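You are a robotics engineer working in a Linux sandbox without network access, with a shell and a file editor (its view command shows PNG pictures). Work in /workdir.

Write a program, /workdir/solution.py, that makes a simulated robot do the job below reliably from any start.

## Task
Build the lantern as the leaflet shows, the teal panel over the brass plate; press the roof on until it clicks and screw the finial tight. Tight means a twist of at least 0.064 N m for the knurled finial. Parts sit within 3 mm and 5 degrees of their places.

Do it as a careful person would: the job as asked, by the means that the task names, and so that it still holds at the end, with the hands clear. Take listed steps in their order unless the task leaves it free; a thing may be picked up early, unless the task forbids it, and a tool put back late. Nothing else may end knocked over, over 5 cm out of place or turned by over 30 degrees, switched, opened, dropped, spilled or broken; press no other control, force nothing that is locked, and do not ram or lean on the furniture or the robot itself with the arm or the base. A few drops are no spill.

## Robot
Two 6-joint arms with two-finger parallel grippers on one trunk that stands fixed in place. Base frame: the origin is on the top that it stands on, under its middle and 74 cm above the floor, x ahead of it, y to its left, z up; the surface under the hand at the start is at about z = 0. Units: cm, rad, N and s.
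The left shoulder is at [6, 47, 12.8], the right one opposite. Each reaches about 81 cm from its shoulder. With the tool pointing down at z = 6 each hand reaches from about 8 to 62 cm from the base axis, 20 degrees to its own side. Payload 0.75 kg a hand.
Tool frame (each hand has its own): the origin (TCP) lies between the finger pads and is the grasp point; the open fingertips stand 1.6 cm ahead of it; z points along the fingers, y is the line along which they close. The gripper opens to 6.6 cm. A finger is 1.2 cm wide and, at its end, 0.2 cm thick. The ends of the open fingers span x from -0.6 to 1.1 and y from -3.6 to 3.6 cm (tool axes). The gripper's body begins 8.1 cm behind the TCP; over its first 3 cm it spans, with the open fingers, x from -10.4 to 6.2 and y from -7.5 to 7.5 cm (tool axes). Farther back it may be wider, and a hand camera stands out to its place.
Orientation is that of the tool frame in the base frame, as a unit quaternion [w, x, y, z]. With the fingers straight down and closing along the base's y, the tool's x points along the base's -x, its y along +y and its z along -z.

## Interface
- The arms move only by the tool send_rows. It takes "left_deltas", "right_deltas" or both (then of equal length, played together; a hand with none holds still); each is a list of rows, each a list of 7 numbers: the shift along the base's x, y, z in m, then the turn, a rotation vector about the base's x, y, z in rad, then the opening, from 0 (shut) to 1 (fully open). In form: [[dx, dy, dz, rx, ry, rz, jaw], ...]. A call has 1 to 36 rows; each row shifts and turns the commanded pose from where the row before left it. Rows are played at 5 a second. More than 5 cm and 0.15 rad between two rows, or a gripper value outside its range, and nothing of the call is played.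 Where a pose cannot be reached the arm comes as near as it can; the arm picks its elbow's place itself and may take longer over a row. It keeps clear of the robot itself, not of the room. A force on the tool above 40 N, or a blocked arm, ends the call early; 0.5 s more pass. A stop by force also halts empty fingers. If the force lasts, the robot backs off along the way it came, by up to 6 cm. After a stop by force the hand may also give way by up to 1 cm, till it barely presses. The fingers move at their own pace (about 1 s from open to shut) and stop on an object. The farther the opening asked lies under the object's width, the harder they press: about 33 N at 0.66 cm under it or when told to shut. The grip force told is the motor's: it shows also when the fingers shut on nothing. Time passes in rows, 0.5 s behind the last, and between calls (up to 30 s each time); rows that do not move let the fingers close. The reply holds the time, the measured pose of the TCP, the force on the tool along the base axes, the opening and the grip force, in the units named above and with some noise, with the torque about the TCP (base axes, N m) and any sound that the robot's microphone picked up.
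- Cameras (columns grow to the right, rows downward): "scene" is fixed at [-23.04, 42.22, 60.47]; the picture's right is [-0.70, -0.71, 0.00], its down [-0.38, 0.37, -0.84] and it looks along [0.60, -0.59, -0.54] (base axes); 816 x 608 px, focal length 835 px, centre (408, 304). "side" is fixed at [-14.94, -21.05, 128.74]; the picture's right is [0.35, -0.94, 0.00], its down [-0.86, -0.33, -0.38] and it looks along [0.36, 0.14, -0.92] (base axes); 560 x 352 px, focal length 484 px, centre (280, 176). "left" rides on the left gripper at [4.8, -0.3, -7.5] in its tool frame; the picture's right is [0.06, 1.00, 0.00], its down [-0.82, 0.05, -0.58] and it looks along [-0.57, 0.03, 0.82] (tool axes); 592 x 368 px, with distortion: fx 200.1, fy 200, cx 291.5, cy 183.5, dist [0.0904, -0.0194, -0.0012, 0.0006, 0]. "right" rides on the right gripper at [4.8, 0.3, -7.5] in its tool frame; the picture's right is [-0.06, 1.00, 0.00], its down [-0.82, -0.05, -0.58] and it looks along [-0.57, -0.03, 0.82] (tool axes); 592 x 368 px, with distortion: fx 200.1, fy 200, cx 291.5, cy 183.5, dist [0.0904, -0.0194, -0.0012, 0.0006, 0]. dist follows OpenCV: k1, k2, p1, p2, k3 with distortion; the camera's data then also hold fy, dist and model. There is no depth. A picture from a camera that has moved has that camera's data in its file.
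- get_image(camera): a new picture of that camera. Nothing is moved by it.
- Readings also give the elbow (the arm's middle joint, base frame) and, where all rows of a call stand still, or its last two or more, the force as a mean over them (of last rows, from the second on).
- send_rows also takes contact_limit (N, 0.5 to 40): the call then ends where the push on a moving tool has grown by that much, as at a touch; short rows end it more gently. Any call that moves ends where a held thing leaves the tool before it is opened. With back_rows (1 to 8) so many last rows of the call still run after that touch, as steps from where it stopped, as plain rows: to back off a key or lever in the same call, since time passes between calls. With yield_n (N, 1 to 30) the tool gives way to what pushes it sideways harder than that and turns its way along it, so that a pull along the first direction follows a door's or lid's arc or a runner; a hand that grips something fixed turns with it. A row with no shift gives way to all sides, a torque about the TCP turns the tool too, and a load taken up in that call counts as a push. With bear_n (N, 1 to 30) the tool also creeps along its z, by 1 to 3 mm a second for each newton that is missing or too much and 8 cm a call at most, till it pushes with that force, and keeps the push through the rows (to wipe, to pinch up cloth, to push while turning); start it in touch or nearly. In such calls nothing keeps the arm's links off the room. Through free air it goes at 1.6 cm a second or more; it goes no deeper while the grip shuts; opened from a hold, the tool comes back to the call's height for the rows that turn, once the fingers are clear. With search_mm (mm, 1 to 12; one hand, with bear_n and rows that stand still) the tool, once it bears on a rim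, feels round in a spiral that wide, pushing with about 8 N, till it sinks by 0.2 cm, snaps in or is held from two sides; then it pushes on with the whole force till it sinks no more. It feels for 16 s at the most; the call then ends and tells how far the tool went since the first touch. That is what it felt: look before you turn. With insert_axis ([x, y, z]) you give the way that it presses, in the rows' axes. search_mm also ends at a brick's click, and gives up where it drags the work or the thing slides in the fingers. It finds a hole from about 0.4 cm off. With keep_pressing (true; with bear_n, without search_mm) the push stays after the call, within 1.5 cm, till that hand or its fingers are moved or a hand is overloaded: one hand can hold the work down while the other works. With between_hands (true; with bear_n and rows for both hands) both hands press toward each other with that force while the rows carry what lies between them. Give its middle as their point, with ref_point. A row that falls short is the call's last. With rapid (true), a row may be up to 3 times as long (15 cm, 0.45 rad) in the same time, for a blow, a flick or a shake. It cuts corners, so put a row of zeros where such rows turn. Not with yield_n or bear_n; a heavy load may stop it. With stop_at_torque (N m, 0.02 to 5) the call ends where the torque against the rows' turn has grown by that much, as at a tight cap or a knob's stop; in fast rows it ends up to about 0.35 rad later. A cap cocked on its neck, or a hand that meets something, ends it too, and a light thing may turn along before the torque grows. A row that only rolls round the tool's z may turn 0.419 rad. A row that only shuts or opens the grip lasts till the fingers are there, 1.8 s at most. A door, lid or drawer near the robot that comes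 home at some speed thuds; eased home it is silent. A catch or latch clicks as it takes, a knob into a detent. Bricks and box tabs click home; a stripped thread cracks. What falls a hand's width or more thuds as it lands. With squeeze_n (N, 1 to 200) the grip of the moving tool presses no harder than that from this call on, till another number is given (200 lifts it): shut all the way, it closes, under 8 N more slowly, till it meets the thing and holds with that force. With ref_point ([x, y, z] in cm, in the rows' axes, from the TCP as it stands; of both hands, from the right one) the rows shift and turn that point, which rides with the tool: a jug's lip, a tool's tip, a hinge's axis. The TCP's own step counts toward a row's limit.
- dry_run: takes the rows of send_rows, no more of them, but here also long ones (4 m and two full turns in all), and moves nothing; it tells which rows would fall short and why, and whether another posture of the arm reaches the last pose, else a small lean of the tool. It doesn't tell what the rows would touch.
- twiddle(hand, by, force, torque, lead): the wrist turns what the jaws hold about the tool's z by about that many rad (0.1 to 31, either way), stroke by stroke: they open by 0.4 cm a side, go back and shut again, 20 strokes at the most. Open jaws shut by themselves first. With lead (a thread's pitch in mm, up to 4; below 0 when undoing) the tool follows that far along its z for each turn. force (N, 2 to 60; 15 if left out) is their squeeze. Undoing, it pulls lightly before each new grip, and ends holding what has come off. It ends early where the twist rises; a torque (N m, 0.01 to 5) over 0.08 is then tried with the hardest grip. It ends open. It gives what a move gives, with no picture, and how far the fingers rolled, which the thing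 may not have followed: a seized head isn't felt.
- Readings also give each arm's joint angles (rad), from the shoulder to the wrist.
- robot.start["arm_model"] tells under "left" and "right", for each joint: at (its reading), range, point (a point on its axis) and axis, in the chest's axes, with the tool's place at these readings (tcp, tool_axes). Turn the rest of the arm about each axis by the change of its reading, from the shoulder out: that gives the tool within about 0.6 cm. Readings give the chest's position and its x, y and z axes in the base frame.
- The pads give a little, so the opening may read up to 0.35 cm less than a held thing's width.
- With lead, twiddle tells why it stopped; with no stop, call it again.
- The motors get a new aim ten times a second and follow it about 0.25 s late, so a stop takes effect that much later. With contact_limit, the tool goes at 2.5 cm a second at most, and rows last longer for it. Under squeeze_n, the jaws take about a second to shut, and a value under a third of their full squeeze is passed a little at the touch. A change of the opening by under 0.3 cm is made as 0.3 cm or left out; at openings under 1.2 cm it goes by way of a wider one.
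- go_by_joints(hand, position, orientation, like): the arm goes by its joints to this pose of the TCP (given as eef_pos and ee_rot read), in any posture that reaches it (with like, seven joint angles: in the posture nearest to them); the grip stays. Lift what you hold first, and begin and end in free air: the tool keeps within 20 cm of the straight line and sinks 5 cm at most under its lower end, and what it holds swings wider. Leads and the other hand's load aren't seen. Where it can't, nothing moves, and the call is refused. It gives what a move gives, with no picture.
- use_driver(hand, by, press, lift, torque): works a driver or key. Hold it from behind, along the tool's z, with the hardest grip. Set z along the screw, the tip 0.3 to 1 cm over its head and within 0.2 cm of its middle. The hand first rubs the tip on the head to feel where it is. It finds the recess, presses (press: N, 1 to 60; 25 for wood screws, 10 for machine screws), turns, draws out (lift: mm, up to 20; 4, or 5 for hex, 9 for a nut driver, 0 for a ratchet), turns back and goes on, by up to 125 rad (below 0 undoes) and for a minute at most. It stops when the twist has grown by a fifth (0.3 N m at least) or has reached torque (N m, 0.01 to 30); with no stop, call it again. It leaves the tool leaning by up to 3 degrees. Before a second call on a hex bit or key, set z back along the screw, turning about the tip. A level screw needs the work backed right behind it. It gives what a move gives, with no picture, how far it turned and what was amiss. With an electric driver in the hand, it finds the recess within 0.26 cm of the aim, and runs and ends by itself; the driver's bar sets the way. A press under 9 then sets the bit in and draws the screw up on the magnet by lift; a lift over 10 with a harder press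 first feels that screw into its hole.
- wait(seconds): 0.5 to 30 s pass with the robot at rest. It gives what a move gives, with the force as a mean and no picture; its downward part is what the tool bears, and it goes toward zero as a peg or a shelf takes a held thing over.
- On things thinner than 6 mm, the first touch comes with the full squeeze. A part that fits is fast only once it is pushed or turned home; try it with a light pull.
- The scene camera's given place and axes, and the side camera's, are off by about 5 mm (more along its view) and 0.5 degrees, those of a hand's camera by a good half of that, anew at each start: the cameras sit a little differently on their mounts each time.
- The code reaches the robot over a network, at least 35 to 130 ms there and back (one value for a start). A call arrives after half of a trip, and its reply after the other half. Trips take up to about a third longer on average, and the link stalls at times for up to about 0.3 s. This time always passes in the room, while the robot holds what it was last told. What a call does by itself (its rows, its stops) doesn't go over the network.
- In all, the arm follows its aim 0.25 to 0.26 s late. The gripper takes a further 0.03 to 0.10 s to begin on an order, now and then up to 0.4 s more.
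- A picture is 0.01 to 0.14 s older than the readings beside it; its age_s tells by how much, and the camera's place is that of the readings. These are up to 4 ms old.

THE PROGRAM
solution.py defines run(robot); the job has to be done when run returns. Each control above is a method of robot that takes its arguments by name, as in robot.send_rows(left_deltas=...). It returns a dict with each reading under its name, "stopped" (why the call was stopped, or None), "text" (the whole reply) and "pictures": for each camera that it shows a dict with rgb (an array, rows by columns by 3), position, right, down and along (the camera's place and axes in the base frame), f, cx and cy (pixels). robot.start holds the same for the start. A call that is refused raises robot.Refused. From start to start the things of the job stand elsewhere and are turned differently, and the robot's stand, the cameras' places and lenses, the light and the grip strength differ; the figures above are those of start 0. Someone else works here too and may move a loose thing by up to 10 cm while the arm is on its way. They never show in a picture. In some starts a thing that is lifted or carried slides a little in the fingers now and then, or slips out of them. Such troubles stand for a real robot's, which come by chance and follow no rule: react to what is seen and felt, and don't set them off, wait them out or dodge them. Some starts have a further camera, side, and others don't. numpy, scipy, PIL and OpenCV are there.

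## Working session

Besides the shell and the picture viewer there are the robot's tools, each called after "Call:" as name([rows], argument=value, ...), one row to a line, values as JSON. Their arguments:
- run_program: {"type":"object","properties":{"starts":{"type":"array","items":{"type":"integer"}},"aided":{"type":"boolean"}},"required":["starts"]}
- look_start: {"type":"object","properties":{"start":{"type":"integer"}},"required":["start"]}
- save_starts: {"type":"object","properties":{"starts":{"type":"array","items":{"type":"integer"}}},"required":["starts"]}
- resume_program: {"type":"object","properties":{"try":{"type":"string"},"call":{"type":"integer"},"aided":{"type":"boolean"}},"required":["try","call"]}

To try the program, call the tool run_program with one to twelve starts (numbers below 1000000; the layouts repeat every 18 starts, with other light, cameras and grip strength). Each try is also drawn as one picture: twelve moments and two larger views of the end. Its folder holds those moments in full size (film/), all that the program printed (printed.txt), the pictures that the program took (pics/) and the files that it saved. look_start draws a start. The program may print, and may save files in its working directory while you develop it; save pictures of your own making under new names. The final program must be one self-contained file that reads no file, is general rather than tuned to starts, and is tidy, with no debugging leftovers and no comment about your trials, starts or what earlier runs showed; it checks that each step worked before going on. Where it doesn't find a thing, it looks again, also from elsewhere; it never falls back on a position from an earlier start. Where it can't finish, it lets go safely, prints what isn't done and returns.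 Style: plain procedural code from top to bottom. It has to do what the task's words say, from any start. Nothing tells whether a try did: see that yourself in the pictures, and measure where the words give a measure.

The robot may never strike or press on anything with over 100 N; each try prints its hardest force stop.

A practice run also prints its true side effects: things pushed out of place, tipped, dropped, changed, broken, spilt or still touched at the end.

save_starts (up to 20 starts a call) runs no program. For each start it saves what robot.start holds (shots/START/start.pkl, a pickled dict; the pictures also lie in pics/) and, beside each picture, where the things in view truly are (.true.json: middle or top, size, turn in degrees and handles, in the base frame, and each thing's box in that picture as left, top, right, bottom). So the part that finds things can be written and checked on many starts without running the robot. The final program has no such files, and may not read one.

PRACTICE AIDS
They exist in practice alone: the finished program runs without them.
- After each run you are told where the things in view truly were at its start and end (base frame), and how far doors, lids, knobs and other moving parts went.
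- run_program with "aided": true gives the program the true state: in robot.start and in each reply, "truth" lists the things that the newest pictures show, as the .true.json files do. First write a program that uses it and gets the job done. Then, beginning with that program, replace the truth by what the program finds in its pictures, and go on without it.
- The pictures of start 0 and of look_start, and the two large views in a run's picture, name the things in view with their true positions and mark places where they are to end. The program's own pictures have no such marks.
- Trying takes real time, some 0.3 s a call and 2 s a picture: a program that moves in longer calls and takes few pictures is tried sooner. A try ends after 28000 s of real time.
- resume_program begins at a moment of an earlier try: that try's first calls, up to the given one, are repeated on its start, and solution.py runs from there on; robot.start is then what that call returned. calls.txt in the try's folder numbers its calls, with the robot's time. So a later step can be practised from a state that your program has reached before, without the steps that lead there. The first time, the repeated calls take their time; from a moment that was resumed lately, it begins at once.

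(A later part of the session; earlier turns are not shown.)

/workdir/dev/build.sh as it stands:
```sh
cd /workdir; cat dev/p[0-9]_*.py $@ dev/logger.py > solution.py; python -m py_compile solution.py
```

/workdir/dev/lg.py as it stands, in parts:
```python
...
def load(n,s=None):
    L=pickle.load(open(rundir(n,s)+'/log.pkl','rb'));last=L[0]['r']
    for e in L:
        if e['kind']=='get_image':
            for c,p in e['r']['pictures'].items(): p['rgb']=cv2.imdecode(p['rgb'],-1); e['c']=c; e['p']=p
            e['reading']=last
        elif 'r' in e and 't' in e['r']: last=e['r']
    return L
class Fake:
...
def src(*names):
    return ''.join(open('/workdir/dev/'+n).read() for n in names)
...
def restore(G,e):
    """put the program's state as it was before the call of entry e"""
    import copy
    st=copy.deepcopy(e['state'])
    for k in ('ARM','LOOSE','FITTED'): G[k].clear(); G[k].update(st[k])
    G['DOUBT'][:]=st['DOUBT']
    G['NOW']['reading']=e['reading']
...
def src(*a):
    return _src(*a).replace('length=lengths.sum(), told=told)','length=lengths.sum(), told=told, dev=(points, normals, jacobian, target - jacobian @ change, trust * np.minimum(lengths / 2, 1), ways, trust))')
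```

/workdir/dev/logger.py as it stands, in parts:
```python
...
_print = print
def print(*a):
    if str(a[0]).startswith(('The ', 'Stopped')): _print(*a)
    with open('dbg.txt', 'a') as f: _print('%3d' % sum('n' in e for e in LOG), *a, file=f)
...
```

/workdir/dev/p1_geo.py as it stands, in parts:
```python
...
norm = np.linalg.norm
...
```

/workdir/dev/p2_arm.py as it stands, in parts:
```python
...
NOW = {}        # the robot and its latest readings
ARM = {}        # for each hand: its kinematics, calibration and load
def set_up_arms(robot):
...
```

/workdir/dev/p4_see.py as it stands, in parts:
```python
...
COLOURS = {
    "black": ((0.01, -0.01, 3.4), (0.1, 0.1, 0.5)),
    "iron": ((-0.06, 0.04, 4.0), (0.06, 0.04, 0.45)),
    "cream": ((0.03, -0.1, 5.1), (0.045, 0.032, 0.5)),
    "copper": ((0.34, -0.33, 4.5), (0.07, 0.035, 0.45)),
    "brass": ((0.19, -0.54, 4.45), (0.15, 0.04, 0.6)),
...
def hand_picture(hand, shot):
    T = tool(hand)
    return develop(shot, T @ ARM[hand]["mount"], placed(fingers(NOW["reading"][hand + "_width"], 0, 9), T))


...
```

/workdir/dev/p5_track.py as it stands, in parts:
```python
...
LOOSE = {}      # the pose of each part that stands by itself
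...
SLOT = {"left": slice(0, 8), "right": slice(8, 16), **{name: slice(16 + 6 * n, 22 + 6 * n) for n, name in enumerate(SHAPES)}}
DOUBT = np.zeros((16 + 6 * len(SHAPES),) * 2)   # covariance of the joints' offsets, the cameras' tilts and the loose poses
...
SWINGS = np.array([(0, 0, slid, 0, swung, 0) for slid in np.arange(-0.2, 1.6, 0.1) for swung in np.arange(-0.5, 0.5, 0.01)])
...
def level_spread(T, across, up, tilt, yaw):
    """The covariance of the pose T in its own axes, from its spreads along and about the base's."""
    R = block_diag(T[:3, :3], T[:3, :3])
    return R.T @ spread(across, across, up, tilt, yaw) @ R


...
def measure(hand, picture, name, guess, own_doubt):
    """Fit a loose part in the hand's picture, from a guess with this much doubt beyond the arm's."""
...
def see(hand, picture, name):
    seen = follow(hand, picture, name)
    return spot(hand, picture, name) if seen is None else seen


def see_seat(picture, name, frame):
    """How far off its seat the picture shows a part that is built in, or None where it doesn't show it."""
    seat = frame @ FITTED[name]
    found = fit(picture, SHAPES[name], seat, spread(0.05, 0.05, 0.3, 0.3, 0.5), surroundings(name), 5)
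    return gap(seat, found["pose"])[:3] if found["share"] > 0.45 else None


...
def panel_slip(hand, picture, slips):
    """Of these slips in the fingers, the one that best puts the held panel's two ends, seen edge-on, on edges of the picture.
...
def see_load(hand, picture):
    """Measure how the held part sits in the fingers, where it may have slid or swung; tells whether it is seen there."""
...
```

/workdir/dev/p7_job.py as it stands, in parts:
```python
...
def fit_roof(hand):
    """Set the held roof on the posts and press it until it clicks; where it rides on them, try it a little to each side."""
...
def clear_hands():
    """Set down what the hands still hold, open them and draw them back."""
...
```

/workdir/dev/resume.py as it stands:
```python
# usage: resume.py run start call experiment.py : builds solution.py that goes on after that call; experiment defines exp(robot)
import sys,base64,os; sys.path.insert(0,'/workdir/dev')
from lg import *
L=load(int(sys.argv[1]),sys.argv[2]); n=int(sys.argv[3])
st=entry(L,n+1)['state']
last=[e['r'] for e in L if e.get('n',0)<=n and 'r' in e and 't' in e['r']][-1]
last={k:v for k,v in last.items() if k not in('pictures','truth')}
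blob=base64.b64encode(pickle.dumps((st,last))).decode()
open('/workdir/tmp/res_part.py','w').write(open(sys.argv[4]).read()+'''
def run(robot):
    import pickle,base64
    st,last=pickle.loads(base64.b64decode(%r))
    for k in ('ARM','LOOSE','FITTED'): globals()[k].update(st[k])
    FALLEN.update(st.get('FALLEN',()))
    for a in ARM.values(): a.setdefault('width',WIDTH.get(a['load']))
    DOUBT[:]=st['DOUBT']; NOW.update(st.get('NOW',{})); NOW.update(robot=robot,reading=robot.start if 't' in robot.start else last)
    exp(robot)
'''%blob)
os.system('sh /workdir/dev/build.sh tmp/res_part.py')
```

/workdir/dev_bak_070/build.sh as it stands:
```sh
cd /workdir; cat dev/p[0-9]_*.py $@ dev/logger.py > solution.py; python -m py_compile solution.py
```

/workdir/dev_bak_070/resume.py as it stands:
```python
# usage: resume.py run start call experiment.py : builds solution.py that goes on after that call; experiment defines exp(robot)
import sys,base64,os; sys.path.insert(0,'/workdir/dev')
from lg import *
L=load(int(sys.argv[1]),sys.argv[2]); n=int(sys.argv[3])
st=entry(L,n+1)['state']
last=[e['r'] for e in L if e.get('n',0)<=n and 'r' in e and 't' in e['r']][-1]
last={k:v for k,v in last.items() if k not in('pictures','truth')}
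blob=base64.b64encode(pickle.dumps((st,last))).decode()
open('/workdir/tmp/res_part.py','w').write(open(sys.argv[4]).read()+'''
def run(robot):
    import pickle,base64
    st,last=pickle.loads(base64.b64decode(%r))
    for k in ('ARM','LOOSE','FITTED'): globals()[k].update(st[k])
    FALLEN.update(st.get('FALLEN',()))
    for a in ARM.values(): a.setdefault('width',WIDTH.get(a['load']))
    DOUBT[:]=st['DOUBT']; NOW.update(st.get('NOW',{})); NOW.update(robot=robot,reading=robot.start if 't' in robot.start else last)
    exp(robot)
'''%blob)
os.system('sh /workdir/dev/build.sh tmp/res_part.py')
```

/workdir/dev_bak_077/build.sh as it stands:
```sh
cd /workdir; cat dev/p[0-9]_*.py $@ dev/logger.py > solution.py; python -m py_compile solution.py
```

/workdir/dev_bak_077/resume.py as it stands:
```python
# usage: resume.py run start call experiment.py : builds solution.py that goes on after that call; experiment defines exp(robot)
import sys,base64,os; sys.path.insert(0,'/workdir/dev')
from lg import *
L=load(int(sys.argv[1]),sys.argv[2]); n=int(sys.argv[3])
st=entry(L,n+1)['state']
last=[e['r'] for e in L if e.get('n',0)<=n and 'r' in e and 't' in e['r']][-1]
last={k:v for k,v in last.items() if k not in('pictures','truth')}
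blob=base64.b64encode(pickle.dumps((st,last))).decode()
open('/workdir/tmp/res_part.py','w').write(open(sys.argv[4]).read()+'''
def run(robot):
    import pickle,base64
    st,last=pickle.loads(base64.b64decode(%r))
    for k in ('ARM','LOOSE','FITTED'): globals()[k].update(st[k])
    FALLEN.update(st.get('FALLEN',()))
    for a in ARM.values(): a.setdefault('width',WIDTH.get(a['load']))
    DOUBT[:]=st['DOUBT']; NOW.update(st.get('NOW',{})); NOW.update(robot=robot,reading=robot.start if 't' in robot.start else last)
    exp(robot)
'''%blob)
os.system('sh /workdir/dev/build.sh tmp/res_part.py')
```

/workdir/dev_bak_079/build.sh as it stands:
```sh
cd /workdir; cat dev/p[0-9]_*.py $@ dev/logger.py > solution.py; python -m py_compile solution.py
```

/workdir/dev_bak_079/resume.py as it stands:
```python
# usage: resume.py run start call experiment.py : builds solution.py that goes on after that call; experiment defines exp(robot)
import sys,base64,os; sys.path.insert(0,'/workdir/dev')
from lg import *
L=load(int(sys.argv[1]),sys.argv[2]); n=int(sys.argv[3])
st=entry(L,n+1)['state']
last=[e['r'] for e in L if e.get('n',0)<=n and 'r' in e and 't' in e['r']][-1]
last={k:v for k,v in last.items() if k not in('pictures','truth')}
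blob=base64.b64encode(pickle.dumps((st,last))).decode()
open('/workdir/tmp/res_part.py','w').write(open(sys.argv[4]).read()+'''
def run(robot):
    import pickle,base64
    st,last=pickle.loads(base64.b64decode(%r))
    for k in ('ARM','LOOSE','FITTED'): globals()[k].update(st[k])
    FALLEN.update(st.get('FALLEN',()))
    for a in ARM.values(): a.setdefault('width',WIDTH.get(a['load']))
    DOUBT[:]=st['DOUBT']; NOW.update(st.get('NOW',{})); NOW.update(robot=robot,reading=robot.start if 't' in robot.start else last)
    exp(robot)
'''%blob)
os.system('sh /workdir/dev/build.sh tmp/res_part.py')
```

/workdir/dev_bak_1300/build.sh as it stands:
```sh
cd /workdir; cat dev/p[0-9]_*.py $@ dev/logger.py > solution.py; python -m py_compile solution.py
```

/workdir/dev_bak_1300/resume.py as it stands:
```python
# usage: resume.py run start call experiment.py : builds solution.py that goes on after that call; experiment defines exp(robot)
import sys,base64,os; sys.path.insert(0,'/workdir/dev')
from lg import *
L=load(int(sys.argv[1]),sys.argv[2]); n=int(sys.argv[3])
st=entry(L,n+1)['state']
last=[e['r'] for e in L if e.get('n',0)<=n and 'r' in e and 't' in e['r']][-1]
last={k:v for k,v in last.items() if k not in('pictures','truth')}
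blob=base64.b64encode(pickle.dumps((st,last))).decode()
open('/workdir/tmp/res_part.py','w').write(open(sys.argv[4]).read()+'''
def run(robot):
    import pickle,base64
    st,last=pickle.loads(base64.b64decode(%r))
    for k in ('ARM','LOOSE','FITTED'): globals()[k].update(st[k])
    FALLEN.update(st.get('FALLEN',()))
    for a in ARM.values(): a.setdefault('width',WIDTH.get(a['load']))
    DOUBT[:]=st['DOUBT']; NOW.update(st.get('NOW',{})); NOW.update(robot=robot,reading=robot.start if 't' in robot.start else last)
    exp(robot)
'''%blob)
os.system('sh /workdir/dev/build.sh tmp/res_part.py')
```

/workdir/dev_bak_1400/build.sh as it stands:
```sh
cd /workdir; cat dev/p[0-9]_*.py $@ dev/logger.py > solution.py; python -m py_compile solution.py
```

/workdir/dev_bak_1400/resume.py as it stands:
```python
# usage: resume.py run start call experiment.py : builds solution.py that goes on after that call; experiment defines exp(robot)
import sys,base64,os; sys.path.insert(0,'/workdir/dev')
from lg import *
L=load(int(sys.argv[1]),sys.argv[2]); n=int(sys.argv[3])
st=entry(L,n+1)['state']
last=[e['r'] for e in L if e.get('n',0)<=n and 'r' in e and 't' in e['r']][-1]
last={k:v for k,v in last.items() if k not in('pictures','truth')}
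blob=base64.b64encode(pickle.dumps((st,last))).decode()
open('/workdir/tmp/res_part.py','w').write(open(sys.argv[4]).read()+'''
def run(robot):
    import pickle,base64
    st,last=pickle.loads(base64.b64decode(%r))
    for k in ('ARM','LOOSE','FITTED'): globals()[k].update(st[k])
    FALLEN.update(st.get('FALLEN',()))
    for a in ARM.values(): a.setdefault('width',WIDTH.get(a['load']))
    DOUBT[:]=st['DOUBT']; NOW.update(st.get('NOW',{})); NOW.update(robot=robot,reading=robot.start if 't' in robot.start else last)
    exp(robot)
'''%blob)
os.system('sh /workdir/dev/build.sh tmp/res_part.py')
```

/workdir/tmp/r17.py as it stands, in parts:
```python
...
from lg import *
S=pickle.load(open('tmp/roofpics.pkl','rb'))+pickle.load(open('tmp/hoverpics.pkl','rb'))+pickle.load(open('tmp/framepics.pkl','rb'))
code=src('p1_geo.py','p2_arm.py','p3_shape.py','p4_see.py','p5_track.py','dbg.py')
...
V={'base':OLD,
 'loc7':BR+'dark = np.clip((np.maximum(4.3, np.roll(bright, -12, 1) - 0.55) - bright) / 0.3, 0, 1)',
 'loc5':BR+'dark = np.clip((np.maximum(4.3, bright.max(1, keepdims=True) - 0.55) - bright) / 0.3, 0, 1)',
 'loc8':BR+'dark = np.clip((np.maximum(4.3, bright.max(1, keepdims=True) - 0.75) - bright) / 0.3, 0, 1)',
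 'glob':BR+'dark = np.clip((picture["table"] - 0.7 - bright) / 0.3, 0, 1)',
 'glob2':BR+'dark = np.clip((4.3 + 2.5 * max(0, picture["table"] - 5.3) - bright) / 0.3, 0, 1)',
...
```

Call:
resume_program(try="080_start178", call=164)

```text
start 178: the program ran to its end; ended at 505 s after 138 calls; force stops 0; side effects: none; picture: runs/082_start178/film.png
truly, at the start (base frame, cm): lantern frame middle [30.1, -1.8, 4.8], turned -4.0 degrees; teal lantern panel middle [38.0, 21.5, 4.5], turned -90.0 degrees; pink lantern panel middle [27.7, 21.5, 4.5], turned -90.0 degrees; brown lantern panel middle [42.7, 21.4, 4.5], turned -90.0 degrees; gold lantern panel middle [32.7, 21.5, 4.5], turned -90.0 degrees; battery candle middle [26.7, -23.4, 3.9], turned -91.0 degrees; lantern roof middle [36.6, -30.6, 3.2], turned -91.0 degrees; knurled finial middle [26.1, -32.4, 2.1], turned -91.0 degrees; panel tray middle [35.4, 21.5, 0.9], turned -90.0 degrees; lantern tray middle [32.1, -29.5, 0.6], turned -91.0 degrees; fretwork lantern leaflet middle [60.4, -4.5, 13.3], turned -90.0 degrees; pink t-shirt middle [31.5, 50.7, 2.2], its own corners (two of the hem, then the upper outer ends) [[33.8, 45.7, 0.3], [30.9, 51.1, 0.2], [37.7, 54.0, 0.1], [20.0, 46.3, 0.2]], the middle of its top edge [28.0, 55.2, 0.2], 22% lying open
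truly, at the end (base frame, cm): lantern frame middle [16.2, 0.6, 4.8], turned -63.0 degrees; teal lantern panel middle [13.2, -1.0, 5.6], turned -63.0 degrees; pink lantern panel middle [17.8, -2.4, 5.6], turned 27.0 degrees; brown lantern panel middle [19.3, 2.2, 5.6], turned -63.0 degrees; gold lantern panel middle [14.7, 3.7, 5.6], turned 27.0 degrees; battery candle middle [16.2, 0.6, 5.0], turned -69.0 degrees; lantern roof middle [16.2, 0.6, 11.6], turned -63.0 degrees; knurled finial middle [16.2, 0.6, 14.9], turned 102.0 degrees; lantern tray middle [32.1, -29.5, 0.6], turned -91.0 degrees; panel tray middle [35.3, 21.5, 0.9], turned -90.0 degrees; pink t-shirt middle [31.5, 50.7, 2.2], its own corners (two of the hem, then the upper outer ends) [[33.8, 45.7, 0.3], [30.9, 51.1, 0.2], [37.7, 54.0, 0.1], [20.0, 46.3, 0.2]], the middle of its top edge [28.0, 55.2, 0.2], 22% lying open; fretwork lantern leaflet middle [60.4, -4.5, 13.3], turned -90.0 degrees
built
real 169 s, cpu 9 s
```

```bash
cd /workdir; cut -c1-110 runs/082_start178/dbg.txt
```

```text
 11   lower [ 0.06 -0.01  0.28] 
 13    [call 13: heard: snap]
 14   pressed 26 snap
 34 finial gripped right 2.08
 35    [call 35 send_rows stopped: stopped in row 7 (right hand): the held thing left the tool; the commanded 
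 35 Beginning the step anew: the finial slipped out of the fingers.
 41   fallen finial [ 26.65 -32.49   0.33] 1.0 91.0
 49 finial gripped right 2.08
 57   hover [-0.04 -0.05 -0.22] grip [ 0.1  -0.01  1.7 ] 
 59   lower [-0.02 -0.04  0.22] 
 70   stroke free M 0.02 w 2.08 left 0.51
 80   stroke free M 0.03 w 2.06 left 0.41
 90   stroke free M 0.05 w 2.04 left 0.31
100   stroke free M 0.05 w 2.1 left 0.23
108   stroke free M 0.04 w 2.04 left 0.25
120   stroke free M 0.04 w 2.04 left 0.08
128    [call 128 send_rows stopped: stopped in row 26 (right hand): the torque grew by the amount asked; the c
128   stroke stop M -0.11 w 2.1 left 0.04
135    [call 135 send_rows stopped: stopped in row 4 (right hand): the torque grew by the amount asked; the co
135   stroke stop M -0.09 w 2.04 left -0.11
```

```bash
cd /workdir; cat > tmp/e15.py <<'E'
def exp(robot):
    NOW['heard']=''; f=sight_frame
    globals()['sight_frame']=lambda h,s,v: f(h,s,v[::-1])
    try:
        fit_roof('right'); _print('roof on')
    except Trouble as e: _print(e)
    clear_hands()
E
python dev/resume.py 80 178 164 tmp/e15.py
```

```text
(no output)
```

Call:
resume_program(try="080_start178", call=164)

```text
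start 178: the program ran to its end; ended at 282 s after 16 calls; force stops 0; side effects: none; picture: runs/083_start178/film.png
truly, at the start (base frame, cm): lantern frame middle [30.1, -1.8, 4.8], turned -4.0 degrees; teal lantern panel middle [38.0, 21.5, 4.5], turned -90.0 degrees; pink lantern panel middle [27.7, 21.5, 4.5], turned -90.0 degrees; brown lantern panel middle [42.7, 21.4, 4.5], turned -90.0 degrees; gold lantern panel middle [32.7, 21.5, 4.5], turned -90.0 degrees; battery candle middle [26.7, -23.4, 3.9], turned -91.0 degrees; lantern roof middle [36.6, -30.6, 3.2], turned -91.0 degrees; knurled finial middle [26.1, -32.4, 2.1], turned -91.0 degrees; panel tray middle [35.4, 21.5, 0.9], turned -90.0 degrees; lantern tray middle [32.1, -29.5, 0.6], turned -91.0 degrees; fretwork lantern leaflet middle [60.4, -4.5, 13.3], turned -90.0 degrees; pink t-shirt middle [31.5, 50.7, 2.2], its own corners (two of the hem, then the upper outer ends) [[33.8, 45.7, 0.3], [30.9, 51.1, 0.2], [37.7, 54.0, 0.1], [20.0, 46.3, 0.2]], the middle of its top edge [28.0, 55.2, 0.2], 22% lying open
truly, at the end (base frame, cm): lantern frame middle [16.6, 0.0, 4.8], turned -45.0 degrees; teal lantern panel middle [14.3, -2.4, 5.6], turned -45.0 degrees; pink lantern panel middle [19.1, -2.4, 5.6], turned 45.0 degrees; brown lantern panel middle [19.1, 2.5, 5.6], turned -45.0 degrees; gold lantern panel middle [14.3, 2.5, 5.6], turned 45.0 degrees; battery candle middle [16.7, 0.0, 5.0], turned -52.0 degrees; lantern roof middle [16.7, 0.1, 11.6], turned -45.0 degrees; knurled finial middle [26.1, -32.4, 2.1], turned -91.0 degrees; lantern tray middle [32.1, -29.5, 0.6], turned -91.0 degrees; panel tray middle [35.3, 21.5, 0.9], turned -90.0 degrees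; pink t-shirt middle [31.5, 50.7, 2.2], its own corners (two of the hem, then the upper outer ends) [[33.8, 45.7, 0.3], [30.9, 51.1, 0.2], [37.7, 54.0, 0.1], [20.0, 46.3, 0.2]], the middle of its top edge [28.0, 55.2, 0.2], 22% lying open; fretwork lantern leaflet middle [60.4, -4.5, 13.3], turned -90.0 degrees
roof on
real 21 s, cpu 2 s
```

```bash
cd /workdir; cat runs/083_start178/dbg.txt; python dev/resume.py 77 166 186 tmp/e15.py
```

```text
 10   lower [0.02 0.05 0.25] 
 12    [call 12: heard: snap]
 13   pressed 26 snap
```

Call:
resume_program(try="077_start166", call=186)

```text
start 166: the program ran to its end; ended at 317 s after 14 calls; force stops 0; side effects: none; picture: runs/084_start166/film.png
truly, at the start (base frame, cm): lantern frame middle [26.0, 0.6, 4.8], turned 66.0 degrees; teal lantern panel middle [37.9, 23.0, 4.5], turned -91.0 degrees; pink lantern panel middle [27.6, 23.1, 4.5], turned -91.0 degrees; brown lantern panel middle [42.6, 22.9, 4.5], turned -91.0 degrees; gold lantern panel middle [32.6, 23.0, 4.5], turned -91.0 degrees; battery candle middle [28.6, -21.2, 3.9], turned -84.0 degrees; lantern roof middle [39.2, -27.1, 3.2], turned -84.0 degrees; knurled finial middle [28.9, -30.2, 2.1], turned -84.0 degrees; panel tray middle [35.3, 23.0, 0.9], turned -91.0 degrees; lantern tray middle [34.6, -26.6, 0.6], turned -84.0 degrees; fretwork lantern leaflet middle [61.6, -5.1, 13.3], turned -90.0 degrees; pink t-shirt middle [31.5, 50.7, 2.2], its own corners (two of the hem, then the upper outer ends) [[33.8, 45.6, 0.3], [30.9, 51.1, 0.2], [37.7, 53.9, 0.1], [20.0, 46.3, 0.2]], the middle of its top edge [28.0, 55.2, 0.2], 22% lying open
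truly, at the end (base frame, cm): lantern frame middle [15.0, 0.8, 4.8], turned 47.0 degrees; teal lantern panel middle [17.5, -1.5, 5.6], turned 47.0 degrees; pink lantern panel middle [17.4, 3.3, 5.6], turned -43.0 degrees; brown lantern panel middle [12.5, 3.2, 5.6], turned 47.0 degrees; gold lantern panel middle [12.7, -1.7, 5.6], turned -43.0 degrees; battery candle middle [15.0, 0.8, 5.0], turned -40.0 degrees; lantern roof middle [15.0, 0.8, 11.6], turned -43.0 degrees; knurled finial middle [28.9, -30.2, 2.1], turned -84.0 degrees; lantern tray middle [34.6, -26.6, 0.6], turned -84.0 degrees; panel tray middle [35.3, 23.0, 0.9], turned -91.0 degrees; pink t-shirt middle [31.5, 50.7, 2.2], its own corners (two of the hem, then the upper outer ends) [[33.8, 45.6, 0.3], [30.9, 51.1, 0.2], [37.7, 53.9, 0.1], [20.0, 46.3, 0.2]], the middle of its top edge [28.0, 55.2, 0.2], 22% lying open; fretwork lantern leaflet middle [61.6, -5.1, 13.3], turned -90.0 degrees
roof on
real 18 s, cpu 4 s
```

```bash
cd /workdir; cut -c1-110 runs/084_start166/dbg.txt; cat > tmp/r17v.py <<'E'
V['now']=[]
V['nolit']=[('"lit gold":','"xlit gold":')]
E
cp tmp/r17_now.npy tmp/r17_base.npy; sed -i "s#^S=pickle.load#S=pickle.load(open('tmp/roofpics2.pkl','rb'))[:0]+pickle.load#" tmp/r17.py; OMP_NUM_THREADS=1 python tmp/r17.py now; grep -ln "lit\|likeness\|edge_marks" tmp/*.py | head -n 30 | tr '\n' ' '
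```

```text
  8   lower [ 0.13 -0.13  0.09] 
 10    [call 10: heard: snap]
 11   pressed 26 snap
now good [0.78 0.84 0.89 0.95 0.97] 166 [0.73 0.79 0.82] bad 446 [0.14 0.35 0.48 0.54 0.59] innov 0.095 vs base mm [0.01 0.04 0.08]
tmp/e1.py tmp/ed1.py tmp/ed8.py tmp/final_072.py tmp/g6.py tmp/g7.py tmp/g8.py tmp/g9.py tmp/h4.py tmp/mont.py tmp/p4_old.py tmp/r1.py tmp/r16.py tmp/r17v.py tmp/r2.py tmp/r23.py tmp/r24.py tmp/r25.py tmp/r5.py tmp/r6.py tmp/r8.py tmp/r9.py tmp/s1.py tmp/t11.py tmp/t12.py tmp/t13.py tmp/t15.py tmp/t15b.py tmp/t16.py tmp/t17.py 
```

```bash
cd /workdir; cat > tmp/r26.py <<'E'
import sys; sys.path.insert(0,'dev')
from lg import *
exec(src('p1_geo.py','p2_arm.py','p3_shape.py','p4_see.py','p5_track.py','dbg.py'))
LG=COLOURS['lit gold']; A=[];B=[];C=[]
for d in sorted(glob.glob('runs/0[678]*')):
    r=int(d[5:8])
    if r not in (64,70,71,77,80): continue
    L=load(r,d.split('start')[1])
    for e in L:
        if e['kind']!='get_image' or e['c']!='left': continue
        s=e['state']; held=s['ARM']['left']['load']=='gold'; loose='gold' in s['LOOSE'] and 'brown' in s['FITTED']; seated='gold' in s['FITTED']
        if not(held or loose or seated): continue
        row=[]
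        for lit in (0,1):
            COLOURS.pop('lit gold',None)
            if lit: COLOURS['lit gold']=LG
            set_up_arms(Fake(L[0]['r'])); restore(globals(),e); pic=hand_picture('left',e['p'])
            if held:
                sc=panel_slip('left',pic,SWINGS)[1]; ok=see_load('left',pic); row.append((sc,*ARM['left']['grip'][:3,3]))
            elif loose:
                T=LOOSE['gold']; f=measure('left',pic,'gold',T,DOUBT[SLOT['gold'],SLOT['gold']]+level_spread(T,.25,0,0,1.5)); row.append((f['share'],*f['pose'][:3,3]))
            else:
                F=see('left',pic,'frame'); o=None if F is None else see_seat(pic,'gold',F); row.append((0,0,0,0) if o is None else (1,*o))
        (A if held else B if loose else C).append(row)
for n,X in (('held',A),('loose',B),('seated',C)):
    X=np.array(X); print(n,len(X),'score off',np.percentile(X[:,0,0],[0,5,25,50]),'on',np.percentile(X[:,1,0],[0,5,25,50]),'worst drop %.2f best gain %.2f'%((X[:,1,0]-X[:,0,0]).min(),(X[:,1,0]-X[:,0,0]).max()),'moved',np.percentile(norm(X[:,1,1:]-X[:,0,1:],axis=1),[50,95,99,100]))
X=np.array(C); print(np.percentile(abs(X[:,:,1:]).max(-1),[50,90,100],axis=0).T)
E
python tmp/r26.py
```

```text
held 361 score off [0.06 1.06 1.51 1.67] on [0.06 1.06 1.51 1.67] worst drop -0.00 best gain 0.00 moved [0. 0. 0. 0.]
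loose 171 score off [0.   0.   0.97 0.99] on [0.   0.   0.97 0.99] worst drop -0.00 best gain 0.05 moved [0.   0.   0.01 0.09]
seated 67 score off [1. 1. 1. 1.] on [1. 1. 1. 1.] worst drop 0.00 best gain 0.00 moved [0. 0. 0. 0.]
[[0.02 0.06 0.25]
 [0.02 0.06 0.25]]
```

```bash
cd /workdir; rm -rf dev_bak_084; cp -r dev dev_bak_084; sh dev/build.sh
```

```text
(no output)
```

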